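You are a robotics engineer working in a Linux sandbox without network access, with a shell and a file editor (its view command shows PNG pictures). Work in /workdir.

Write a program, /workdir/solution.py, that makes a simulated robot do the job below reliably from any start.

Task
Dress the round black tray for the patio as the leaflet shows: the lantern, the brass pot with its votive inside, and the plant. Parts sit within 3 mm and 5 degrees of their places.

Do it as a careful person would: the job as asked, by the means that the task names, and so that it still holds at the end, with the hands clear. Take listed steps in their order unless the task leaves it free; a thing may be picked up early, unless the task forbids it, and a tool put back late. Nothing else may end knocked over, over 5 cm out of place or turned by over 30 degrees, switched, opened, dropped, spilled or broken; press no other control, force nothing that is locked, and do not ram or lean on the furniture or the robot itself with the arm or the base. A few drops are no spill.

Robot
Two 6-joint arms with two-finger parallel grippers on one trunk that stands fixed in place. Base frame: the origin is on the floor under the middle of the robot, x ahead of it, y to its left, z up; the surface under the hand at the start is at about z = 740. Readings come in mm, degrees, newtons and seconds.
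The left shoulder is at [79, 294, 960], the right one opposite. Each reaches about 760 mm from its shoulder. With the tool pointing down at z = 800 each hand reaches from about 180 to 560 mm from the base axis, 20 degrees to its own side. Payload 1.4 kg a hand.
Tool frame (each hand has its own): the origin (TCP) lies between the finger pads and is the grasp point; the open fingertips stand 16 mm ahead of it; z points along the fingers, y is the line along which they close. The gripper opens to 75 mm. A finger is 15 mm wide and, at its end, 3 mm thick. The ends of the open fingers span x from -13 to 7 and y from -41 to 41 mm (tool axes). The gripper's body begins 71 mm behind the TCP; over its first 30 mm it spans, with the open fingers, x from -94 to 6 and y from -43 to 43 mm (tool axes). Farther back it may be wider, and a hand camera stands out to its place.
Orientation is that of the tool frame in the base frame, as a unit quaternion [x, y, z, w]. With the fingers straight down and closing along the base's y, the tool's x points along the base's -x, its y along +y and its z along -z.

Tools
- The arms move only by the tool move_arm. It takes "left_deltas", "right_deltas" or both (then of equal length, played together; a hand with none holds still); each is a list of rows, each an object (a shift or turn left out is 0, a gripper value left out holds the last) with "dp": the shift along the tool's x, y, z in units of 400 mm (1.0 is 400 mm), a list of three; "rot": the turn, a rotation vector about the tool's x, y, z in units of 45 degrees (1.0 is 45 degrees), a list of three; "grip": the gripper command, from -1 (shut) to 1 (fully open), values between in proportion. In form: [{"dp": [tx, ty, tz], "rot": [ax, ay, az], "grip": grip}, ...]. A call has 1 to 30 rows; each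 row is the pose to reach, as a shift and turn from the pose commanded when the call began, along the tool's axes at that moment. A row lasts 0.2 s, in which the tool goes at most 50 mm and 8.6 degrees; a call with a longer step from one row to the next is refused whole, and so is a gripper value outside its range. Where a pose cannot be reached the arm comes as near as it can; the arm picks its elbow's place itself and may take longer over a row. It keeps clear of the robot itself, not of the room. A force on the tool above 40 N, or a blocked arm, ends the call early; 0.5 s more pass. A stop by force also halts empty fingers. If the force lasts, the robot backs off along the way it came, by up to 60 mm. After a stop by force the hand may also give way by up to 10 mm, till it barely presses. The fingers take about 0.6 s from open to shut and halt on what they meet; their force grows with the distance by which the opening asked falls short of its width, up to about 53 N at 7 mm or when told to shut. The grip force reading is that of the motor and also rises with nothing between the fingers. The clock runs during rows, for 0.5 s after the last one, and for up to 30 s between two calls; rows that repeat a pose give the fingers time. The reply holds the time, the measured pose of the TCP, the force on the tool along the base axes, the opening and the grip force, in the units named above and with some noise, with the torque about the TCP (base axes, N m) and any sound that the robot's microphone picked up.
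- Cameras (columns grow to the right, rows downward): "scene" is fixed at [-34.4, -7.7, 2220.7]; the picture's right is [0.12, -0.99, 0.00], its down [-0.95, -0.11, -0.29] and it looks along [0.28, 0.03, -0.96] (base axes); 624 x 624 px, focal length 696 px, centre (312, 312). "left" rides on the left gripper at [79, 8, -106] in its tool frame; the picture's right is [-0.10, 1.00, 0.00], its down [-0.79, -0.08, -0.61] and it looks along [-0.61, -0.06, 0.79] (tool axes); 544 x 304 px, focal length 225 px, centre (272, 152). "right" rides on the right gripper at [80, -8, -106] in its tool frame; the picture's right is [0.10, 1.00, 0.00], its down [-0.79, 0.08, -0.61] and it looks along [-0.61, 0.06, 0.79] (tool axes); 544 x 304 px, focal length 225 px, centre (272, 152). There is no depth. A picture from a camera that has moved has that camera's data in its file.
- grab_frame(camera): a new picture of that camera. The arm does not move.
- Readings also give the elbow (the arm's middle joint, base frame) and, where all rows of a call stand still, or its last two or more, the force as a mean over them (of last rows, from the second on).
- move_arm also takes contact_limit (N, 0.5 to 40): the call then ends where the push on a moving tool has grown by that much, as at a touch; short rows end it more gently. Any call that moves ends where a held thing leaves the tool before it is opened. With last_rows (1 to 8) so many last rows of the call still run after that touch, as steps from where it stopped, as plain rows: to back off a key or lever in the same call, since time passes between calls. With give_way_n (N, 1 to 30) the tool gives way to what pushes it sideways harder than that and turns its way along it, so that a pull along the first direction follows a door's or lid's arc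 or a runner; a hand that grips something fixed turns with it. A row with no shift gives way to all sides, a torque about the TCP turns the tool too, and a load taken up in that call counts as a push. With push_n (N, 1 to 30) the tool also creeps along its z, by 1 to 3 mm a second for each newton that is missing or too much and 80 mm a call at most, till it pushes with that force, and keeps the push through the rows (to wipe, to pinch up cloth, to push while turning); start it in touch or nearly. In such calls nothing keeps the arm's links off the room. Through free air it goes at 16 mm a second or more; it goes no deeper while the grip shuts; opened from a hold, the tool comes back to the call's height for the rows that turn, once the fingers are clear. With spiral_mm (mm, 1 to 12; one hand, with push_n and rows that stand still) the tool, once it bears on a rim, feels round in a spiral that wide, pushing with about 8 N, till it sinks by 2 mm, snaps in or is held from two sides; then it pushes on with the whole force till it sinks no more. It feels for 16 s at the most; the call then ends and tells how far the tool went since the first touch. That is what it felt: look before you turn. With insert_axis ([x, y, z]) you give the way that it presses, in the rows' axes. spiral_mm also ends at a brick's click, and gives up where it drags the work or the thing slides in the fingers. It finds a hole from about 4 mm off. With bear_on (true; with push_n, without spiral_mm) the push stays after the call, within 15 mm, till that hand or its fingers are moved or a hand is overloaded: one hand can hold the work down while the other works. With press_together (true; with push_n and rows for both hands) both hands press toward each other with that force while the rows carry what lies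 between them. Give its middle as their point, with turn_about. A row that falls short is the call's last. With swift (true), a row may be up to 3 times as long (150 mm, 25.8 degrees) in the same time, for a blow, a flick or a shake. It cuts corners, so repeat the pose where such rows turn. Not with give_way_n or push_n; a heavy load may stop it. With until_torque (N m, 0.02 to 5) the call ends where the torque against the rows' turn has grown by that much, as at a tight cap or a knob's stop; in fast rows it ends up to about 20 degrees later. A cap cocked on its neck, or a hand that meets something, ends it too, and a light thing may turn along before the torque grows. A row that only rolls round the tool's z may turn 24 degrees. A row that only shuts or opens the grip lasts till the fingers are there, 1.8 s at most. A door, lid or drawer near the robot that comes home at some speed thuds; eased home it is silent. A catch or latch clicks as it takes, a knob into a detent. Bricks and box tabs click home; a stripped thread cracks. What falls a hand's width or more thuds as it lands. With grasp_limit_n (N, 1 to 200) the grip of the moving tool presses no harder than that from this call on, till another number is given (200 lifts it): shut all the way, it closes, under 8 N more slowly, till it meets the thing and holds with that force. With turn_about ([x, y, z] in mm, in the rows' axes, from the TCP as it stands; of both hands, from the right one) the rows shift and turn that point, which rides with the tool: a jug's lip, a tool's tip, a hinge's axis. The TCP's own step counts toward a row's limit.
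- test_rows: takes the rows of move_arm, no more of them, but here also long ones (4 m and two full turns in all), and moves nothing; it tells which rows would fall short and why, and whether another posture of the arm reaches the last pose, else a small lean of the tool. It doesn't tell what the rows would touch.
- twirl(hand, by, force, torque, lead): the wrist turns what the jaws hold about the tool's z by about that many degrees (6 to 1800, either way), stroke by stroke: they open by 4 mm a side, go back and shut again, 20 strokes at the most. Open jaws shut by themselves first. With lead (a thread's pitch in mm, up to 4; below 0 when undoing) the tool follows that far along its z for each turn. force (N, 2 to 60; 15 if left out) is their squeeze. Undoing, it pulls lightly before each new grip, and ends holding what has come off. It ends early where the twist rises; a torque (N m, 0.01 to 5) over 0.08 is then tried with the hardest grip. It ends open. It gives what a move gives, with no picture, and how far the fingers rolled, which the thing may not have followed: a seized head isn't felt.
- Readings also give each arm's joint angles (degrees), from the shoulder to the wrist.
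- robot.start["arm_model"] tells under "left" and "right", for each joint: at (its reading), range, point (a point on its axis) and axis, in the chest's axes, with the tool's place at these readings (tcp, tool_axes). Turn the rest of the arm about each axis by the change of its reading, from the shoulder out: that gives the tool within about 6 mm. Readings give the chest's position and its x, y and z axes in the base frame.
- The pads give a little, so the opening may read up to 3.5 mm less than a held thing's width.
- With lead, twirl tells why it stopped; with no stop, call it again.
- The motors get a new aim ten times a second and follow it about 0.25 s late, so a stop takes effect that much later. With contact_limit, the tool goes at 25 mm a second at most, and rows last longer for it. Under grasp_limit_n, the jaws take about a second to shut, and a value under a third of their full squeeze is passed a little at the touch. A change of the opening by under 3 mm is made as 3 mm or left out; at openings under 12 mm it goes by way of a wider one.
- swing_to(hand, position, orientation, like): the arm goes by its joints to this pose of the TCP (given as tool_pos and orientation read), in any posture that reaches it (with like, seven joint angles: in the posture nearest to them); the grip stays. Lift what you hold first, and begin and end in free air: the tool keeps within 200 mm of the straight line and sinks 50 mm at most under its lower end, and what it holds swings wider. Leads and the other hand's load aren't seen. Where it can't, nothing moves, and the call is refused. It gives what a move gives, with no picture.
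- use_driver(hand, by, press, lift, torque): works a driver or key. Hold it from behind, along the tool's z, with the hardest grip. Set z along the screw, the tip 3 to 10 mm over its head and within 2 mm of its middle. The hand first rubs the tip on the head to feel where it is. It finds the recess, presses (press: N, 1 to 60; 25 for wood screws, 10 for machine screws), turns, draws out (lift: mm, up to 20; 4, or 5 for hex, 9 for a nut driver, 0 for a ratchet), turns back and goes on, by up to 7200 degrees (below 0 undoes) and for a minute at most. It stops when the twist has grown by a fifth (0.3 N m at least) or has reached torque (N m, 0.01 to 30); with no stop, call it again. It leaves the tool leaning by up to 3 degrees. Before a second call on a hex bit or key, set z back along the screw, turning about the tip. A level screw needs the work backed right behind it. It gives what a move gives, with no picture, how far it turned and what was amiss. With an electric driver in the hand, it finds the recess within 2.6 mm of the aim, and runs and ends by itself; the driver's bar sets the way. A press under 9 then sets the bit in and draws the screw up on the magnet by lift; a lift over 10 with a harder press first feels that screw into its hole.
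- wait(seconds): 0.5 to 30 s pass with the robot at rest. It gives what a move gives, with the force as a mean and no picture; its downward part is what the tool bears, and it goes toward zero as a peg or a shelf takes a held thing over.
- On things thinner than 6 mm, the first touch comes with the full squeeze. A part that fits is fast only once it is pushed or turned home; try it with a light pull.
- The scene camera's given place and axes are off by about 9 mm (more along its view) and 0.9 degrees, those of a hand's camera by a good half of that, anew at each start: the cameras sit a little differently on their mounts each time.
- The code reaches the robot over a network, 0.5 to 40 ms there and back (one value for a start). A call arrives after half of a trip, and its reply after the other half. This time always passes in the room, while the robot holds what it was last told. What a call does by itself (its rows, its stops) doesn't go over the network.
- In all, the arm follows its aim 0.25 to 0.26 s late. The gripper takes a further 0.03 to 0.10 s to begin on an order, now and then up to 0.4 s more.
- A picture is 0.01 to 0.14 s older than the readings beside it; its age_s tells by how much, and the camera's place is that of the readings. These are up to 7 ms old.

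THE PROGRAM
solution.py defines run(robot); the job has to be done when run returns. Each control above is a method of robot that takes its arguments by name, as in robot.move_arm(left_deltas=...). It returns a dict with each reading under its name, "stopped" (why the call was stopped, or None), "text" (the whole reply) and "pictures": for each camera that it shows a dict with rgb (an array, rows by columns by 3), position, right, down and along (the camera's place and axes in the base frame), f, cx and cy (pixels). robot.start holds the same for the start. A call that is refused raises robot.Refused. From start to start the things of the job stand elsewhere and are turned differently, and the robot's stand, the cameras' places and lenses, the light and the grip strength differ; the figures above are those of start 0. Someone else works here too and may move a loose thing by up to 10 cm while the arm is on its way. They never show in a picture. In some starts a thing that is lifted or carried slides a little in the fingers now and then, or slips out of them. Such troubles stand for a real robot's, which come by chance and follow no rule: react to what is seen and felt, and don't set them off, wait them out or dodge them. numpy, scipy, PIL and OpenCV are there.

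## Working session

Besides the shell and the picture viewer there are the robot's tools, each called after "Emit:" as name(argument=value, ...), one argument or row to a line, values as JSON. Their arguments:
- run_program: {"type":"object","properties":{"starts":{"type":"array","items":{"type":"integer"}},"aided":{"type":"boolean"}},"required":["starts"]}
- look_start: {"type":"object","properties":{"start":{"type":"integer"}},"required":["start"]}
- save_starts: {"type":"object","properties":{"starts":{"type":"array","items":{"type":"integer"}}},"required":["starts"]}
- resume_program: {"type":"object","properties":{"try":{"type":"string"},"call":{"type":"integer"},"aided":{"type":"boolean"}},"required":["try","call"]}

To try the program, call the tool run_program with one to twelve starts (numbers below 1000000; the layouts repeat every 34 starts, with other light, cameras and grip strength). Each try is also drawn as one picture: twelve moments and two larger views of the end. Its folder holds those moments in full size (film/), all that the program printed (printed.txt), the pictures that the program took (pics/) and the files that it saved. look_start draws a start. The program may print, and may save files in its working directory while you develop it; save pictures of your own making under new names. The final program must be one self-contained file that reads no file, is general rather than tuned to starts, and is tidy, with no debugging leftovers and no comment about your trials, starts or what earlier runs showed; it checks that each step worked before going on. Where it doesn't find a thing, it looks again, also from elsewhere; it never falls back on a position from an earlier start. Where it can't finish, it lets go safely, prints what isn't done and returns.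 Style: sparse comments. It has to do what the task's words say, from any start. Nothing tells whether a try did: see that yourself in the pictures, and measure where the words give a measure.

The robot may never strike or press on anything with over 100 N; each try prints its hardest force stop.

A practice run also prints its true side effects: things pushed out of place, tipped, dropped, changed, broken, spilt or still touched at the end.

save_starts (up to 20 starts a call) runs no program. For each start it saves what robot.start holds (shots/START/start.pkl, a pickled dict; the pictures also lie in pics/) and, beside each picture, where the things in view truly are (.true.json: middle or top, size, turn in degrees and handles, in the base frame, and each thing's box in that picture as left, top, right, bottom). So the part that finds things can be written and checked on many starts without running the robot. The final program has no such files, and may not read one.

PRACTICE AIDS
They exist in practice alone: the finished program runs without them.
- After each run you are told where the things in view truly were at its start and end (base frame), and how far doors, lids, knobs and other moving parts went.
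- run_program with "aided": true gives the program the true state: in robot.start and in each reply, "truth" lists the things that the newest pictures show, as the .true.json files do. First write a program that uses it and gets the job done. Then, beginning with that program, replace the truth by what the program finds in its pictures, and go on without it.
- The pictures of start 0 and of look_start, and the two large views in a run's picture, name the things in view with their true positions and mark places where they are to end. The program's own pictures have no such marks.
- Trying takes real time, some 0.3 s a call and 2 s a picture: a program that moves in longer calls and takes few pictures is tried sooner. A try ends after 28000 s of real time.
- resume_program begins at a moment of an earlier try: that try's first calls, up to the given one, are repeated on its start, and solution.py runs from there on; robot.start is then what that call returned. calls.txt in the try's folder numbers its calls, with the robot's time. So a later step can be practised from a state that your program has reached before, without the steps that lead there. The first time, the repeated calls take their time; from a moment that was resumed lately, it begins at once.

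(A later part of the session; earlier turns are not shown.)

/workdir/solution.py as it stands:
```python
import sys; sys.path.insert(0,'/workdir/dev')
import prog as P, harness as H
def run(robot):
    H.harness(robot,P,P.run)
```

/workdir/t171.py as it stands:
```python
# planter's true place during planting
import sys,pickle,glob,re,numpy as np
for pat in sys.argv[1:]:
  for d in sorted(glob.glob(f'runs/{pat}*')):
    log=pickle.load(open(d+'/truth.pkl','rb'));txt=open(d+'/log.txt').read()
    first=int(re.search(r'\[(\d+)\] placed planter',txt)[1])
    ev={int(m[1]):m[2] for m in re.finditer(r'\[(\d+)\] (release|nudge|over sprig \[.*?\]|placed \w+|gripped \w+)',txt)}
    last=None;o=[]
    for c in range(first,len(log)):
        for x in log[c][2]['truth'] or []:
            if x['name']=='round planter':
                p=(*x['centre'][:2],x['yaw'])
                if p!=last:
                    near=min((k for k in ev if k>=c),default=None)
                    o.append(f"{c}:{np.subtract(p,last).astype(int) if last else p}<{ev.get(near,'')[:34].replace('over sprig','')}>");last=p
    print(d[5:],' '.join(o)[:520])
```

Emit:
run_program(
  starts=[501,514,526,500,503,506,509,519,521,529],
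  aided=true,
)

```text
start 501: the program ran to its end; ended at 1337 s after 713 calls; force stops 0; side effects: none; picture: runs/056_start501/film.png
truly, at the start (base frame, mm): round tray middle [324.0, -47.0, 750.0], turned -88.0 degrees; lantern base middle [245.0, 200.0, 754.0], turned -90.0 degrees; battery candle middle [499.0, 273.0, 785.0], turned 74.0 degrees; lattice sleeve middle [385.0, 223.0, 815.0], turned 11.0 degrees; lantern lid middle [238.0, 359.0, 761.0], turned -81.0 degrees; brass pot middle [250.0, -309.0, 771.0], turned 163.0 degrees; scented votive middle [509.0, 378.0, 762.0], turned -113.0 degrees; pot lid middle [244.0, -523.0, 762.0], turned -31.0 degrees; round planter middle [398.0, -311.0, 789.0], turned -91.0 degrees; boxwood sprig middle [509.0, -538.0, 762.0], turned 91.0 degrees; boxwood sprig middle [601.0, -423.0, 762.0], turned -64.0 degrees; boxwood sprig middle [389.0, -559.0, 762.0], turned 44.0 degrees; boxwood sprig middle [507.0, -294.0, 762.0], turned -129.0 degrees; day plate middle [385.0, 570.0, 758.0], turned -90.0 degrees; time plate middle [320.0, 595.0, 758.0], turned -90.0 degrees; sprig block middle [410.0, -460.0, 760.0], turned -90.0 degrees
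truly, at the end (base frame, mm): round tray middle [324.0, -47.0, 750.0], turned -88.0 degrees; lantern base middle [395.0, 2.0, 759.0], turned -50.0 degrees; lattice sleeve middle [394.0, 2.0, 827.0], turned -12.0 degrees; lantern lid middle [394.0, 2.0, 916.0], turned 159.0 degrees; brass pot middle [249.0, -11.0, 776.0], turned -164.0 degrees; pot lid middle [248.0, -11.0, 822.0], turned 90.0 degrees; round planter middle [332.0, -132.0, 794.0], turned -90.0 degrees; boxwood sprig middle [357.0, -106.0, 858.0], turned 134.0 degrees; boxwood sprig middle [308.0, -106.0, 858.0], turned 116.0 degrees; boxwood sprig middle [309.0, -155.0, 858.0], turned 94.0 degrees; boxwood sprig middle [359.0, -155.0, 858.0], turned 178.0 degrees; time plate middle [320.0, 595.0, 758.0], turned -90.0 degrees; day plate middle [385.0, 570.0, 758.0], turned -90.0 degrees; face panel middle [280.0, -720.0, 756.0], turned -90.0 degrees; sprig block middle [410.0, -460.0, 760.0], turned -90.0 degrees; panel rest middle [280.0, -720.0, 746.0], turned -90.0 degrees
The tray is dressed.

start 514: the program ran to its end; ended at 1772 s after 987 calls; force stops 0; side effects: none; picture: runs/056_start514/film.png
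truly, at the start (base frame, mm): round tray middle [474.0, -41.0, 750.0], turned -95.0 degrees; lantern base middle [351.0, 216.0, 754.0], turned 90.0 degrees; battery candle middle [460.0, 206.0, 785.0], turned 110.0 degrees; lattice sleeve middle [661.0, 261.0, 815.0], turned -117.0 degrees; lantern lid middle [365.0, 397.0, 761.0], turned -104.0 degrees; brass pot middle [301.0, -309.0, 771.0], turned -88.0 degrees; scented votive middle [491.0, 280.0, 762.0], turned 133.0 degrees; pot lid middle [333.0, -474.0, 762.0], turned 18.0 degrees; round planter middle [490.0, -305.0, 789.0], turned -87.0 degrees; boxwood sprig middle [515.0, -485.0, 803.0], turned -47.0 degrees; boxwood sprig middle [632.0, -304.0, 762.0], turned -153.0 degrees; boxwood sprig middle [690.0, -457.0, 763.0], turned 174.0 degrees; boxwood sprig middle [628.0, -519.0, 763.0], turned -17.0 degrees; sprig block middle [507.0, -464.0, 760.0], turned -86.0 degrees
truly, at the end (base frame, mm): round tray middle [474.0, -41.0, 750.0], turned -95.0 degrees; lantern base middle [544.0, 8.0, 759.0], turned 81.0 degrees; lattice sleeve middle [543.0, 7.0, 827.0], turned -165.0 degrees; lantern lid middle [543.0, 7.0, 916.0], turned -144.0 degrees; brass pot middle [396.0, -4.0, 776.0], turned -41.0 degrees; pot lid middle [396.0, -4.0, 822.0], turned 88.0 degrees; round planter middle [482.0, -127.0, 794.0], turned -90.0 degrees; boxwood sprig middle [508.0, -150.0, 858.0], turned 58.0 degrees; boxwood sprig middle [507.0, -102.0, 858.0], turned 118.0 degrees; boxwood sprig middle [458.0, -151.0, 858.0], turned -154.0 degrees; boxwood sprig middle [458.0, -102.0, 858.0], turned -6.0 degrees; time plate middle [420.0, 595.0, 758.0], turned -90.0 degrees; face panel middle [380.0, -720.0, 756.0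], turned -90.0 degrees; panel rest middle [380.0, -720.0, 746.0], turned -90.0 degrees; day plate middle [485.0, 570.0, 758.0], turned -90.0 degrees
The tray is dressed.

start 526: the program ran to its end; ended at 1265 s after 691 calls; force stops 0; side effects: none; picture: runs/056_start526/film.png
truly, at the start (base frame, mm): round tray middle [445.0, 45.0, 750.0], turned -90.0 degrees; lantern base middle [358.0, 300.0, 754.0], turned -80.0 degrees; battery candle middle [493.0, 255.0, 785.0], turned -51.0 degrees; lattice sleeve middle [643.0, 415.0, 815.0], turned -31.0 degrees; lantern lid middle [336.0, 447.0, 761.0], turned -7.0 degrees; brass pot middle [331.0, -191.0, 771.0], turned -92.0 degrees; scented votive middle [490.0, 343.0, 762.0], turned -117.0 degrees; pot lid middle [340.0, -366.0, 762.0], turned -3.0 degrees; round planter middle [499.0, -215.0, 789.0], turned -96.0 degrees; boxwood sprig middle [525.0, -385.0, 803.0], turned -29.0 degrees; boxwood sprig middle [653.0, -201.0, 762.0], turned -143.0 degrees; boxwood sprig middle [629.0, -466.0, 762.0], turned -89.0 degrees; boxwood sprig middle [649.0, -318.0, 762.0], turned 53.0 degrees; face panel middle [380.0, -620.0, 756.0], turned -90.0 degrees; panel rest middle [380.0, -620.0, 746.0], turned -90.0 degrees; sprig block middle [510.0, -360.0, 760.0], turned -90.0 degrees
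truly, at the end (base frame, mm): round tray middle [445.0, 45.0, 750.0], turned -90.0 degrees; lantern base middle [515.0, 93.0, 759.0], turned -110.0 degrees; lattice sleeve middle [515.0, 93.0, 827.0], turned -50.0 degrees; lantern lid middle [514.0, 93.0, 916.0], turned -57.0 degrees; brass pot middle [367.0, 81.0, 776.0], turned -71.0 degrees; pot lid middle [368.0, 82.0, 822.0], turned 59.0 degrees; round planter middle [453.0, -40.0, 794.0], turned -90.0 degrees; boxwood sprig middle [477.0, -64.0, 858.0], turned -56.0 degrees; boxwood sprig middle [478.0, -15.0, 858.0], turned 155.0 degrees; boxwood sprig middle [429.0, -64.0, 858.0], turned 126.0 degrees; boxwood sprig middle [429.0, -14.0, 858.0], turned 126.0 degrees; face panel middle [380.0, -620.0, 756.0], turned -90.0 degrees; panel rest middle [380.0, -620.0, 746.0], turned -90.0 degrees; time plate middle [420.0, 695.0, 758.0], turned -90.0 degrees
The tray is dressed.

start 500: the program ran to its end; ended at 1304 s after 739 calls; force stops 0; side effects: none; picture: runs/056_start500/film.png
truly, at the start (base frame, mm): round tray middle [384.0, 57.0, 750.0], turned -89.0 degrees; lantern base middle [249.0, 302.0, 754.0], turned -83.0 degrees; battery candle middle [475.0, 307.0, 785.0], turned -160.0 degrees; lattice sleeve middle [602.0, 412.0, 815.0], turned -157.0 degrees; lantern lid middle [253.0, 459.0, 761.0], turned -157.0 degrees; brass pot middle [215.0, -229.0, 771.0], turned -91.0 degrees; scented votive middle [401.0, 430.0, 762.0], turned -127.0 degrees; pot lid middle [250.0, -401.0, 762.0], turned 45.0 degrees; round planter middle [495.0, -202.0, 789.0], turned -90.0 degrees; boxwood sprig middle [392.0, -274.0, 762.0], turned -94.0 degrees; boxwood sprig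 middle [641.0, -327.0, 762.0], turned -54.0 degrees; boxwood sprig middle [379.0, -463.0, 762.0], turned -106.0 degrees; boxwood sprig middle [386.0, -193.0, 762.0], turned 35.0 degrees; sprig block middle [410.0, -360.0, 760.0], turned -90.0 degrees; face panel middle [280.0, -620.0, 756.0], turned -90.0 degrees; panel rest middle [280.0, -620.0, 746.0], turned -90.0 degrees
truly, at the end (base frame, mm): round tray middle [384.0, 57.0, 750.0], turned -89.0 degrees; lantern base middle [455.0, 105.0, 759.0], turned -163.0 degrees; battery candle middle [455.0, 105.0, 797.0], turned 169.0 degrees; lattice sleeve middle [455.0, 104.0, 827.0], turned 167.0 degrees; lantern lid middle [455.0, 104.0, 916.0], turned 112.0 degrees; brass pot middle [307.0, 94.0, 776.0], turned -62.0 degrees; pot lid middle [308.0, 93.0, 822.0], turned -175.0 degrees; round planter middle [392.0, -29.0, 794.0], turned -90.0 degrees; boxwood sprig middle [368.0, -4.0, 858.0], turned 92.0 degrees; boxwood sprig middle [418.0, -52.0, 858.0], turned 147.0 degrees; boxwood sprig middle [368.0, -53.0, 858.0], turned 126.0 degrees; boxwood sprig middle [417.0, -4.0, 858.0], turned 155.0 degrees; face panel middle [280.0, -620.0, 756.0], turned -90.0 degrees; panel rest middle [280.0, -620.0, 746.0], turned -90.0 degrees; time plate middle [320.0, 695.0, 758.0], turned -90.0 degrees; day plate middle [385.0, 670.0, 758.0], turned -90.0 degrees
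The tray is dressed.

start 503: the program ran to its end; ended at 1887 s after 1159 calls; force stops 2, the hardest at 40 N; side effects: none; picture: runs/056_start503/film.png
truly, at the start (base frame, mm): round tray middle [338.0, -65.0, 750.0], turned -89.0 degrees; lantern base middle [260.0, 207.0, 754.0], turned -86.0 degrees; battery candle middle [397.0, 214.0, 785.0], turned 44.0 degrees; lattice sleeve middle [486.0, 364.0, 815.0], turned -156.0 degrees; lantern lid middle [281.0, 355.0, 761.0], turned -94.0 degrees; brass pot middle [224.0, -340.0, 771.0], turned 75.0 degrees; scented votive middle [444.0, 143.0, 762.0], turned -85.0 degrees; pot lid middle [224.0, -482.0, 762.0], turned -174.0 degrees; round planter middle [405.0, -310.0, 789.0], turned -90.0 degrees; boxwood sprig middle [413.0, -504.0, 802.0], turned 138.0 degrees; boxwood sprig middle [439.0, -416.0, 815.0], turned -77.0 degrees; boxwood sprig middle [551.0, -335.0, 762.0], turned -31.0 degrees; boxwood sprig middle [586.0, -531.0, 762.0], turned -40.0 degrees; sprig block middle [407.0, -466.0, 760.0], turned -77.0 degrees; tray leaflet middle [632.0, 36.0, 873.0], turned -90.0 degrees
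truly, at the end (base frame, mm): round tray middle [338.0, -65.0, 750.0], turned -89.0 degrees; lantern base middle [408.0, -17.0, 759.0], turned -76.0 degrees; battery candle middle [408.0, -17.0, 797.0], turned 16.0 degrees; lattice sleeve middle [408.0, -17.0, 827.0], turned 153.0 degrees; lantern lid middle [408.0, -16.0, 916.0], turned -174.0 degrees; brass pot middle [261.0, -28.0, 776.0], turned 80.0 degrees; pot lid middle [260.0, -29.0, 822.0], turned -54.0 degrees; round planter middle [360.0, -152.0, 794.0], turned -80.0 degrees; boxwood sprig middle [334.0, -130.0, 858.0], turned -116.0 degrees; boxwood sprig middle [225.0, -367.0, 762.0], turned 108.0 degrees; boxwood sprig middle [391.0, -170.0, 858.0], turned -116.0 degrees; boxwood sprig middle [380.0, -121.0, 858.0], turned 82.0 degrees; face panel middle [280.0, -720.0, 756.0], turned -90.0 degrees; day plate middle [385.0, 570.0, 758.0], turned -90.0 degrees; panel rest middle [280.0, -720.0, 746.0], turned -90.0 degrees; sprig block middle [403.0, -463.0, 760.0], turned -73.0 degrees
Stopped: the sprig cannot be brought to its place.
Not in place: planter, sprig.

start 506: the program ran to its end; ended at 1251 s after 681 calls; force stops 0; side effects: none; picture: runs/056_start506/film.png
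truly, at the start (base frame, mm): round tray middle [345.0, 45.0, 750.0], turned -90.0 degrees; lantern base middle [212.0, 311.0, 754.0], turned -83.0 degrees; battery candle middle [497.0, 429.0, 785.0], turned -118.0 degrees; lattice sleeve middle [403.0, 307.0, 815.0], turned -155.0 degrees; lantern lid middle [286.0, 472.0, 761.0], turned -52.0 degrees; brass pot middle [227.0, -211.0, 771.0], turned -90.0 degrees; scented votive middle [553.0, 293.0, 762.0], turned -135.0 degrees; pot lid middle [222.0, -348.0, 762.0], turned -78.0 degrees; round planter middle [371.0, -214.0, 789.0], turned 104.0 degrees; boxwood sprig middle [344.0, -355.0, 802.0], turned -32.0 degrees; boxwood sprig middle [453.0, -321.0, 815.0], turned -90.0 degrees; boxwood sprig middle [386.0, -467.0, 762.0], turned -55.0 degrees; boxwood sprig middle [641.0, -369.0, 762.0], turned -53.0 degrees; sprig block middle [410.0, -360.0, 760.0], turned -90.0 degrees; tray leaflet middle [680.0, -6.0, 873.0], turned -85.0 degrees
truly, at the end (base frame, mm): round tray middle [345.0, 45.0, 750.0], turned -90.0 degrees; lantern base middle [415.0, 94.0, 759.0], turned -96.0 degrees; battery candle middle [414.0, 94.0, 797.0], turned -166.0 degrees; lattice sleeve middle [415.0, 93.0, 827.0], turned 175.0 degrees; lantern lid middle [414.0, 93.0, 916.0], turned -121.0 degrees; brass pot middle [268.0, 82.0, 776.0], turned -72.0 degrees; pot lid middle [268.0, 81.0, 822.0], turned -76.0 degrees; round planter middle [352.0, -40.0, 794.0], turned 90.0 degrees; boxwood sprig middle [376.0, -15.0, 858.0], turned 56.0 degrees; boxwood sprig middle [327.0, -65.0, 858.0], turned -38.0 degrees; boxwood sprig middle [327.0, -15.0, 858.0], turned 137.0 degrees; boxwood sprig middle [376.0, -64.0, 858.0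], turned 144.0 degrees; face panel middle [280.0, -620.0, 756.0], turned -90.0 degrees; panel rest middle [280.0, -620.0, 746.0], turned -90.0 degrees; time plate middle [320.0, 695.0, 758.0], turned -90.0 degrees; day plate middle [385.0, 670.0, 758.0], turned -90.0 degrees
The tray is dressed.

start 509: the program ran to its end; ended at 1255 s after 697 calls; force stops 0; side effects: none; picture: runs/056_start509/film.png
truly, at the start (base frame, mm): round tray middle [443.0, 87.0, 750.0], turned -91.0 degrees; lantern base middle [293.0, 337.0, 754.0], turned -83.0 degrees; battery candle middle [598.0, 406.0, 785.0], turned -110.0 degrees; lattice sleeve middle [472.0, 511.0, 815.0], turned 79.0 degrees; lantern lid middle [278.0, 498.0, 761.0], turned -91.0 degrees; brass pot middle [283.0, -163.0, 771.0], turned -81.0 degrees; scented votive middle [424.0, 315.0, 762.0], turned 87.0 degrees; pot lid middle [266.0, -301.0, 762.0], turned -83.0 degrees; round planter middle [450.0, -167.0, 789.0], turned -90.0 degrees; boxwood sprig middle [676.0, -183.0, 762.0], turned 162.0 degrees; boxwood sprig middle [442.0, -418.0, 762.0], turned 121.0 degrees; boxwood sprig middle [420.0, -263.0, 803.0], turned 93.0 degrees; boxwood sprig middle [626.0, -139.0, 762.0], turned -44.0 degrees; face panel middle [330.0, -570.0, 756.0], turned -90.0 degrees; panel rest middle [330.0, -570.0, 746.0], turned -90.0 degrees; sprig block middle [460.0, -310.0, 760.0], turned -90.0 degrees
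truly, at the end (base frame, mm): round tray middle [443.0, 87.0, 750.0], turned -91.0 degrees; lantern base middle [514.0, 135.0, 759.0], turned -123.0 degrees; lattice sleeve middle [513.0, 135.0, 827.0], turned 29.0 degrees; lantern lid middle [512.0, 134.0, 916.0], turned -161.0 degrees; brass pot middle [366.0, 122.0, 776.0], turned -44.0 degrees; pot lid middle [366.0, 123.0, 822.0], turned 17.0 degrees; round planter middle [450.0, 1.0, 794.0], turned -90.0 degrees; boxwood sprig middle [475.0, 26.0, 858.0], turned -114.0 degrees; boxwood sprig middle [426.0, -23.0, 858.0], turned -177.0 degrees; boxwood sprig middle [477.0, -22.0, 858.0], turned 117.0 degrees; boxwood sprig middle [426.0, 26.0, 858.0], turned 156.0 degrees; face panel middle [330.0, -570.0, 756.0], turned -90.0 degrees; panel rest middle [330.0, -570.0, 746.0], turned -90.0 degrees; time plate middle [370.0, 745.0, 758.0], turned -90.0 degrees; letterbox hatch middle [470.0, -570.0, 753.0], turned -90.0 degrees
The tray is dressed.

start 519: the program ran to its end; ended at 1265 s after 700 calls; force stops 0; side effects: none; picture: runs/056_start519/film.png
truly, at the start (base frame, mm): round tray middle [418.0, 32.0, 750.0], turned -90.0 degrees; lantern base middle [364.0, 282.0, 754.0], turned -86.0 degrees; battery candle middle [469.0, 245.0, 785.0], turned 8.0 degrees; lattice sleeve middle [668.0, 427.0, 815.0], turned -120.0 degrees; lantern lid middle [399.0, 444.0, 761.0], turned -83.0 degrees; brass pot middle [370.0, -222.0, 771.0], turned -90.0 degrees; scented votive middle [551.0, 300.0, 762.0], turned 11.0 degrees; pot lid middle [306.0, -354.0, 762.0], turned -93.0 degrees; round planter middle [501.0, -223.0, 789.0], turned -94.0 degrees; boxwood sprig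 middle [512.0, -451.0, 762.0], turned 78.0 degrees; boxwood sprig middle [352.0, -455.0, 762.0], turned 113.0 degrees; boxwood sprig middle [734.0, -309.0, 762.0], turned 13.0 degrees; boxwood sprig middle [648.0, -251.0, 762.0], turned -107.0 degrees; time plate middle [420.0, 695.0, 758.0], turned -90.0 degrees; day plate middle [485.0, 670.0, 758.0], turned -90.0 degrees; face panel middle [380.0, -620.0, 756.0], turned -90.0 degrees
truly, at the end (base frame, mm): round tray middle [418.0, 32.0, 750.0], turned -90.0 degrees; lantern base middle [488.0, 80.0, 759.0], turned -106.0 degrees; lattice sleeve middle [488.0, 80.0, 827.0], turned -167.0 degrees; lantern lid middle [488.0, 80.0, 916.0], turned -133.0 degrees; brass pot middle [341.0, 67.0, 776.0], turned -51.0 degrees; pot lid middle [341.0, 68.0, 822.0], turned -33.0 degrees; round planter middle [426.0, -54.0, 794.0], turned -89.0 degrees; boxwood sprig middle [401.0, -30.0, 858.0], turned 94.0 degrees; boxwood sprig middle [450.0, -29.0, 858.0], turned 137.0 degrees; boxwood sprig middle [402.0, -79.0, 858.0], turned 93.0 degrees; boxwood sprig middle [452.0, -78.0, 858.0], turned 177.0 degrees; face panel middle [380.0, -620.0, 756.0], turned -90.0 degrees; panel rest middle [380.0, -620.0, 746.0], turned -90.0 degrees; time plate middle [420.0, 695.0, 758.0], turned -90.0 degrees
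The tray is dressed.

start 521: the program ran to its end; ended at 1355 s after 733 calls; force stops 0; side effects: none; picture: runs/056_start521/film.png
truly, at the start (base frame, mm): round tray middle [359.0, -62.0, 750.0], turned -88.0 degrees; lantern base middle [237.0, 196.0, 754.0], turned -93.0 degrees; battery candle middle [434.0, 166.0, 785.0], turned -3.0 degrees; lattice sleeve middle [512.0, 330.0, 815.0], turned 87.0 degrees; lantern lid middle [341.0, 339.0, 761.0], turned -13.0 degrees; brass pot middle [270.0, -310.0, 771.0], turned -177.0 degrees; scented votive middle [514.0, 151.0, 762.0], turned -72.0 degrees; pot lid middle [242.0, -459.0, 762.0], turned -5.0 degrees; round planter middle [405.0, -310.0, 789.0], turned -90.0 degrees; boxwood sprig middle [503.0, -260.0, 762.0], turned 17.0 degrees; boxwood sprig middle [738.0, -259.0, 762.0], turned -55.0 degrees; boxwood sprig middle [575.0, -555.0, 762.0], turned -171.0 degrees; boxwood sprig middle [466.0, -558.0, 762.0], turned 64.0 degrees; sprig block middle [410.0, -460.0, 760.0], turned -90.0 degrees; tray leaflet middle [673.0, -41.0, 873.0], turned -87.0 degrees
truly, at the end (base frame, mm): round tray middle [359.0, -62.0, 750.0], turned -88.0 degrees; lantern base middle [429.0, -12.0, 759.0], turned -83.0 degrees; lattice sleeve middle [429.0, -13.0, 827.0], turned 43.0 degrees; lantern lid middle [428.0, -13.0, 916.0], turned -63.0 degrees; brass pot middle [281.0, -26.0, 776.0], turned -98.0 degrees; pot lid middle [282.0, -25.0, 822.0], turned 105.0 degrees; round planter middle [367.0, -146.0, 794.0], turned -90.0 degrees; boxwood sprig middle [389.0, -124.0, 858.0], turned 97.0 degrees; boxwood sprig middle [342.0, -170.0, 858.0], turned 86.0 degrees; boxwood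 sprig middle [392.0, -171.0, 858.0], turned 174.0 degrees; boxwood sprig middle [343.0, -121.0, 858.0], turned 91.0 degrees; face panel middle [280.0, -720.0, 756.0], turned -90.0 degrees; panel rest middle [280.0, -720.0, 746.0], turned -90.0 degrees; day plate middle [385.0, 570.0, 758.0], turned -90.0 degrees; sprig block middle [410.0, -460.0, 760.0], turned -90.0 degrees; sign post middle [450.0, 565.0, 749.0], turned 90.0 degrees
The tray is dressed.

start 529: the program ran to its end; ended at 1204 s after 660 calls; force stops 0; side effects: none; picture: runs/056_start529/film.png
truly, at the start (base frame, mm): round tray middle [376.0, 137.0, 750.0], turned -88.0 degrees; lantern base middle [227.0, 402.0, 754.0], turned -90.0 degrees; battery candle middle [364.0, 398.0, 785.0], turned 84.0 degrees; lattice sleeve middle [416.0, 577.0, 815.0], turned 101.0 degrees; lantern lid middle [233.0, 547.0, 761.0], turned 87.0 degrees; brass pot middle [226.0, -106.0, 771.0], turned -89.0 degrees; scented votive middle [444.0, 400.0, 762.0], turned -77.0 degrees; pot lid middle [250.0, -259.0, 762.0], turned -99.0 degrees; round planter middle [405.0, -110.0, 789.0], turned -90.0 degrees; boxwood sprig middle [531.0, -284.0, 763.0], turned -30.0 degrees; boxwood sprig middle [437.0, -219.0, 815.0], turned -95.0 degrees; boxwood sprig middle [624.0, -121.0, 762.0], turned 125.0 degrees; boxwood sprig middle [434.0, -372.0, 763.0], turned -86.0 degrees; face panel middle [280.0, -520.0, 756.0], turned -90.0 degrees; panel rest middle [280.0, -520.0, 746.0], turned -90.0 degrees; letterbox hatch middle [420.0, -520.0, 753.0], turned -90.0 degrees
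truly, at the end (base frame, mm): round tray middle [376.0, 137.0, 750.0], turned -88.0 degrees; lantern base middle [445.0, 186.0, 759.0], turned -180.0 degrees; battery candle middle [445.0, 187.0, 797.0], turned 52.0 degrees; lattice sleeve middle [445.0, 187.0, 827.0], turned 44.0 degrees; lantern lid middle [445.0, 187.0, 916.0], turned 7.0 degrees; brass pot middle [299.0, 174.0, 776.0], turned -43.0 degrees; pot lid middle [299.0, 172.0, 822.0], turned -88.0 degrees; round planter middle [382.0, 52.0, 794.0], turned -90.0 degrees; boxwood sprig middle [408.0, 77.0, 858.0], turned 96.0 degrees; boxwood sprig middle [360.0, 28.0, 858.0], turned -63.0 degrees; boxwood sprig middle [359.0, 76.0, 858.0], turned 102.0 degrees; boxwood sprig middle [407.0, 28.0, 858.0], turned 113.0 degrees; face panel middle [280.0, -520.0, 756.0], turned -90.0 degrees; panel rest middle [280.0, -520.0, 746.0], turned -90.0 degrees; letterbox hatch middle [420.0, -520.0, 753.0], turned -90.0 degrees; time plate middle [320.0, 795.0, 758.0], turned -90.0 degrees
The tray is dressed.
```

```bash
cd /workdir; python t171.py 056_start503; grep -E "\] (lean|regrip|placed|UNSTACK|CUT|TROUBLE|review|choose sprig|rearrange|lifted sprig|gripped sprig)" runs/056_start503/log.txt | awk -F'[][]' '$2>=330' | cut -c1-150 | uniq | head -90
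```

```text
056_start503 76:(346.0, -151.0, -90.0)<placed planter> 643:[ -1 -16   2]<gripped sprig> 644:[1 0 0]<gripped sprig> 645:[14  2 13]<gripped sprig> 646:[1 3 4]<gripped sprig> 719:[0 1 0]< [ 0.49  0.02 45.45]> 729:[-1  0 -1]< [ 5.87  1.61 32.82]> 740:[-1  2 -2]< [ 6.54  2.61 32.69]> 762:[ 0  3 -3]< [ 6.41  3.62 32.5 ]> 855:[0 1 0]< [ 6.76  2.83 33.12]> 877:[ 1  2 -2]< [ 8.36  3.13 35.5 ]> 895:[ 0  0 -1]< [11.54  4.18 36.52]> 912:[0 1 0]< [ 8.53  2.35 34.3 ]>
[354] placed pot lid [('pot', np.float64(0.9)), ('votive', np.float64(1.6)), ('pot lid', np.float64(0.8))]
[384] placed lantern lid [('lantern base', np.float64(0.8)), ('candle', np.float64(0.5)), ('sleeve', np.float64(0.6)), ('lantern lid', np.float64(0.7)
[401] choose sprig None inf pitch None
[401] choose sprig right 3.34 pitch 76.0
[401] choose sprig None inf pitch None
[405] choose sprig right 3.26 pitch 76.0
[415] gripped sprig 35.4
[418] lifted sprig 35.4 [-2.2  -0.28  7.24  0.27 -3.02  0.17]
[453] CUT right None ['right hand out of reach, approached as far as the arm can']
[453] TROUBLE Trouble('the right arm was stopped')
[457] placed sprig
[457] choose sprig None inf pitch None
[457] choose sprig right 6.5 pitch 62.0
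[461] choose sprig right 6.39 pitch 62.0
[471] gripped sprig 36.8
[474] lifted sprig 36.8 [-0.52 -0.31  3.39 -0.31 -0.14 -0.27]
[518] lean [-0.11  0.87] contrast 11.5 pair [35  7]
[518] placed sprig
[518] choose sprig None inf pitch None
[522] rearrange 2.62 7 False
[531] gripped sprig 5.0
[534] lifted sprig 5.0 [-0.89  1.44 -0.52 -0.11 -0.03  0.01]
[543] choose sprig right 1.52 pitch 55.0
[547] choose sprig right 1.56 pitch 55.0
[556] gripped sprig 35.2
[559] lifted sprig 35.2 [ 2.66 -0.48  0.2   0.3   0.29  0.01]
[600] lean [1.15 0.67] contrast 10.26 pair [35  7]
[600] placed sprig
[600] choose sprig right 3.15 pitch 48.0
[605] choose sprig right 3.15 pitch 48.0
[616] gripped sprig 34.0
[619] lifted sprig 33.8 [ 2.35  2.21 -1.01 -0.6  -0.14  0.67]
[642] TROUBLE Trouble('the sprig has turned in the fingers')
[643] CUT right stopped in row 19 (right hand): the force on the tool passed its limit at 40 N (the readings are from after the stop); the commanded p
[643] TROUBLE in recovery the right arm was stopped
[644] CUT right stopped in row 9 (right hand): the force on the tool passed its limit at 40 N (the readings are from after the stop); the commanded po
[644] TROUBLE in recovery the right arm was stopped
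[665] choose sprig None inf pitch None
[669] rearrange 3.65 7 False
[677] gripped sprig 5.0
[680] lifted sprig 5.0 [ 1.16  0.24  2.59 -0.24  0.3   0.03]
[689] choose sprig right 4.61 pitch 55.0
[693] choose sprig right 4.37 pitch 55.0
[703] gripped sprig 36.4
[706] lifted sprig 36.4 [-0.15 -0.34  0.94  0.19 -0.43 -0.06]
[804] TROUBLE Trouble('the sprig has turned in the fingers')
[811] choose sprig right 8.25 pitch 55.0
[817] choose sprig right 7.68 pitch 48.0
[826] gripped sprig 35.2
[829] lifted sprig 35.2 [ 2.25 -0.29  0.02 -0.1   0.7  -0.17]
[923] TROUBLE Trouble('the sprig has turned in the fingers')
[930] choose sprig right 13.83 pitch 55.0
[936] rearrange 4.4 37 False
[945] gripped sprig 36.4
[948] lifted sprig 36.4 [ 0.05 -0.68  1.12  0.25 -0.   -0.09]
[956] choose sprig right 13.13 pitch 55.0
[960] choose sprig right 13.46 pitch 55.0
[969] gripped sprig 34.8
[972] lifted sprig 34.8 [ 2.53 -0.3   1.43  0.2   0.28  0.14]
[972] TROUBLE Trouble('the sprig cannot be brought to its place')
[978] choose sprig right 9.67 pitch 55.0
[982] choose sprig right 12.86 pitch 55.0
[991] gripped sprig 35.0
[994] lifted sprig 35.0 [ 0.51 -0.39  0.16  0.27 -0.06  0.06]
[994] TROUBLE Trouble('the sprig cannot be brought to its place')
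[1000] choose sprig right 12.7 pitch 55.0
[1004] rearrange 4.81 37 False
[1013] gripped sprig 36.0
[1016] lifted sprig 36.0 [ 1.2  -0.5   0.89  0.21  0.55 -0.22]
[1024] choose sprig right 11.02 pitch 55.0
[1028] choose sprig right 12.84 pitch 55.0
[1037] gripped sprig 35.8
[1040] lifted sprig 35.8 [ 0.13 -0.37  0.94  0.15 -0.31 -0.23]
[1104] TROUBLE Trouble('the sprig has turned in the fingers')
[1112] choose sprig right 10.8 pitch 55.0
[1118] choose sprig right 10.93 pitch 55.0
[1127] gripped sprig 34.8
[1130] lifted sprig 34.8 [ 0.02 -0.3  -0.31 -0.05  0.03 -0.05]
[1130] TROUBLE Trouble('the sprig cannot be brought to its place')
[1136] choose sprig right 12.26 pitch 55.0
[1140] choose sprig right 9.76 pitch 55.0
[1149] gripped sprig 35.0
[1152] lifted sprig 35.0 [ 0.82 -0.27 -0.55 -0.42  0.04 -0.16]
[1152] TROUBLE Trouble('the sprig cannot be brought to its place')
[1158] TROUBLE, the last Trouble('the sprig cannot be brought to its place') Error Traceback (most recent call last):
```

```bash
cd /workdir; cp tmp/solution_054.py solution.py; wc -l src/*; sed -n 1,400p runs/056_start503/log.txt | head -0; grep -n "" runs/056_start503/log.txt | awk -F: '$1>0' | grep -n -E "^[0-9]+:(6[1-5][0-9]) " | head -80
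```

```text
   203 src/a_geom.py
   189 src/b_shapes.py
   260 src/c_arm.py
   255 src/d_vision.py
   412 src/e_scene.py
   196 src/f_plan.py
   445 src/g_hands.py
   182 src/h_sprigs.py
   393 src/i_job.py
  2535 total
```

```bash
cd /workdir; cat src/h_sprigs.py
```

```text
# ---------------------------------------------------------------- sprigs

FINGERTIP = np.array([-4.5, 0, 16])
STEM_TINT = np.float32([-.3, -1, .1])
LEANS = np.array([(x, y, 0) for x, y in itertools.product(np.arange(-4.5, 4.6, .25), repeat=2) if np.hypot(x, y) < 4.4]) * RAD


def tipped(seat, lean):
    """The motion by which a sprig comes to lean in its hole."""
    pivot = seat.spot() + [0, 0, SPRIG_DEPTH / 2]
    return pose(turn(lean), pivot) @ shift(*-pivot)


class Gardener(Hands):
    """Sprigs are planted with a slanted grip on their leaves, while the other hand watches."""

    def holes(self):
        """The planter's holes as seats, the farthest first."""
        seats = [Seat(self.planter, hole - [0, 0, SPRIG_DEPTH], SPRIG_DEPTH, SPRIG_DEPTH + 22) for hole in HOLES]
        return sorted(seats, key=lambda seat: -seat.spot() @ [2, 1, 0])

    def lookouts(self, arm, tool, mouth):
        """Readings for the other arm to watch a hole from, from two sides if there is room."""
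        watcher, now = self.other(arm), arm.q
        probes = mouth + np.array([[0, 0, 2], [0, 0, 14], [0, 0, 30]])
        arm.q = arm.solve(self.aim(arm, tool, mouth + [0, 0, 3]))
        posts = [list(itertools.islice(self.viewpoints(watcher, probes, 175, 48, bearing * RAD, row=70), 4)) for bearing in (60, 200, 135)]
        arm.q = now
        return [some for some in posts if some]

    def plant(self, arm, seat):
        """Sets the held sprig into a hole. It is let go only once it has gone well in, and anew if it is left leaning."""
        sprig, watcher = arm.held, self.other(arm)
        for tool in self.approaches(arm, seat):
            if posts := self.lookouts(arm, tool, seat.spot() + [0, 0, SPRIG_DEPTH]):
                break
        else:
            raise Trouble('the hole cannot be watched')

        def move(height, aside=0.):
            above = sprig.spot()[Z] - seat.spot()[Z] - SPRIG_DEPTH
            touching = min(height, above) < 2
            if touching and height > max(above, 0):
                arm.glide(shift(z=height + 2 - above) @ arm.tool(), touching=True)
            goal = self.aim(arm, tool, seat.spot() + aside + [0, 0, SPRIG_DEPTH + height])
            dbg('turned', norm(gap(goal, tool)[3:]) / RAD)
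            if norm(gap(goal, tool)[3:]) > 14 * RAD:
                raise Trouble('the sprig has turned in the fingers')
            arm.glide(goal, touching=height < 2)
            if touching:
                self.planter.loosen((.2, .2, 0), (0, 0, .2))
            self.check_load(arm, .15, .7 + touching, self.planter, eye=watcher)
            beside, above = seat.miss(sprig)
            return beside, above - SPRIG_DEPTH

        def enters(depth):
            beside, above = move(-depth)
            return beside < 2.5 and above < 4 - depth

        def take_bearings(mm, degrees):
            self.check_load(arm, mm, degrees, self.planter)
            seen = 0
            for some in posts:
                try:
                    self.go_to_any(watcher, some)
                except Trouble:
                    continue
                self.check_load(arm, 0, 0, self.planter, eye=watcher)
                seat.miss(sprig)  # dbg
                seen += 1
            if not seen:
                raise Trouble('the hole cannot be watched')
            posts.reverse()

        aside = 7 * unit((seat.spot() - self.planter.spot()) * [1, 1, 0])
        self.go(arm, arm.solve(self.aim(arm, tool, seat.spot() + aside + [0, 0, SPRIG_DEPTH + 32])))
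        take_bearings(1, 3)
        move(16, aside)
        for attempt in range(6):
            if attempt > 1:
                move(24)
                take_bearings(1.5, 4)
            move(10)
            for more in (0, .2, .4, .6):
                if (beside := move(6)[0]) < 1 + more:
                    break
            if beside < 2.2 + .2 * attempt and enters(9) and enters(21):
                break
        else:
            raise Trouble('the sprig does not go into its hole')
        grasp = self.aim(arm, tool, np.zeros(3))
        self.leave_upright(arm, seat, grasp)
        view = self.look(watcher, self.planter, sprig)
        self.park(watcher)
        for allowed in (1.9, 2.1, 2.3) if self.leafy(view, sprig) else ():
            lean = self.lean(arm, seat)
            off_hole = np.cross(lean, [0, 0, 52])[:2]
            off_plan = off_hole + (self.planter.spot() - self.seats['planter'].spot())[:2]
            if norm(off_hole) < 1 or max(norm(off_hole), norm(off_plan)) < allowed:
                break
            self.take_again(arm, sprig, seat, grasp, lean)
            self.leave_upright(arm, seat, grasp)
        return view

    def leave_upright(self, arm, seat, grasp):
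        """A sprig may tip to any side in its hole. So it is let go leaning toward the hand, and then nudged upright."""
        sprig, ahead, drift = arm.held, unit(grasp[:3, 2] * [1, 1, 0]), np.zeros(3)

        def fork(depth):
            """The tool pose in which the half-shut fingertips are this deep in the leaves of an upright sprig."""
            return pose(grasp[:3, :3], seat.spot() + [0, 0, 108] + (depth - 16.7) * ahead) @ shift(*-FINGERTIP)

        with contextlib.suppress(Trouble):
            arm.glide(tipped(seat, 3.3 * RAD * np.cross(ahead, UP)) @ shift(*seat.spot() - [0, 0, .5]) @ grasp, touching=True)
        sprig.hand_to(None)
        dbg('release', 50)
        arm.grip(arm.hold.width + 13)
        arm.hold = None
        self.socket(sprig, seat.spot())
        arm.glide(fork(-14), 4.)
        arm.grip(32)
        self.look(arm, self.planter)
        for depth in -3.5, -1.1, -.2, .3, .5:
            arm.glide(shift(*-drift) @ fork(depth))
            self.look(arm, self.planter)
            off = gap(arm.tool() @ shift(*FINGERTIP), fork(depth) @ shift(*FINGERTIP))[:3]
            dbg('nudge', depth, off @ np.c_[ahead, np.cross(UP, ahead), UP] + [depth, 0, 0])
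            if depth + off @ ahead > -.4:
                break
            drift += .6 * np.clip(off, -2.5, 2.5)
        arm.send([arm.command] * 3, 44)  # half-shut fingers would drag the leaves back with them
        arm.glide(arm.tool() @ shift(z=-25), 4.)

    def lean(self, arm, seat):
        """How a planted sprig leans, by the edges of its stem as seen from two sides."""
        q = arm.solve(shift(*seat.spot()) @ AROUND @ slanted(89, 45) @ shift(z=-48))
        free = within(q, 2 * RAD) & (self.clearance(arm, np.nan_to_num(q), 50) > 8)
        cost = np.where(free, self.strain(q) + norm(q - arm.q, axis=1), np.inf)
        first, apart = grid(np.arange(len(q)), np.arange(4, 9))
        pairs = np.c_[first, (first + apart) % len(q)]
        pair = pairs[np.argmin(cost[pairs].sum(1) - apart)]
        if not free[pair].all():
            raise Trouble('the stem cannot be seen from two sides')
        contrast = 0
        for goal in q[pair]:
            self.go(arm, goal)
            view = self.look(arm, self.planter)
            stems = carry(tipped(seat, LEANS), seat.spot() + np.outer(np.arange(46, 57), UP))
            flanks = np.outer([2.9, -2.9, 4.1, -4.1], unit(np.cross(UP, view.camera[:3, 3] - seat.spot())))
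            uv = pixels(carry(inverse(view.camera), stems[:, :, None] + flanks))
            contrast += sample(view.lab @ STEM_TINT, uv, cv2.INTER_CUBIC).mean(1) @ [1, 1, -1, -1]
        dbg('lean', np.average(LEANS, 0, np.maximum(contrast, .01) ** 8)[[1, 0]] * [52, -52], 'contrast', contrast.max(), 'pair', pair)
        return np.average(LEANS, 0, np.maximum(contrast, .01) ** 8)

    def take_again(self, arm, sprig, seat, grasp, lean):
        """Grips a planted sprig just as it leans, so that it does not lever the planter aside."""
        def goal(back):
            return tipped(seat, lean) @ shift(*seat.spot()) @ grasp @ shift(z=-back)

        self.go(arm, arm.solve(goal(40)), 50)
        arm.hold = HOLDS['sprig']
        for back in 12, 0:
            self.look(arm, self.planter)
            arm.glide(goal(back), 3.)
        arm.grip(0, arm.hold.newtons)
        dbg('regrip', arm.width)
        if not arm.grips():
            raise Trouble('the sprig is not in the fingers')
        sprig.hand_to(arm)

    def shows_planted(self, sprig, views):
        """Whether a sprig shows in its hole: in these pictures, or else in closer ones."""
        if any(self.leafy(view, sprig) for view in views):
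            return True
        self.park(self.left)
        for slant in 5, 25, 40:
            self.view_from(self.right, sprig.spot() + [0, 0, LEAVES], 210, slant, through=self.sprigs)
            if self.leafy(self.look(self.right, self.planter), sprig):
                return True
        return False
```

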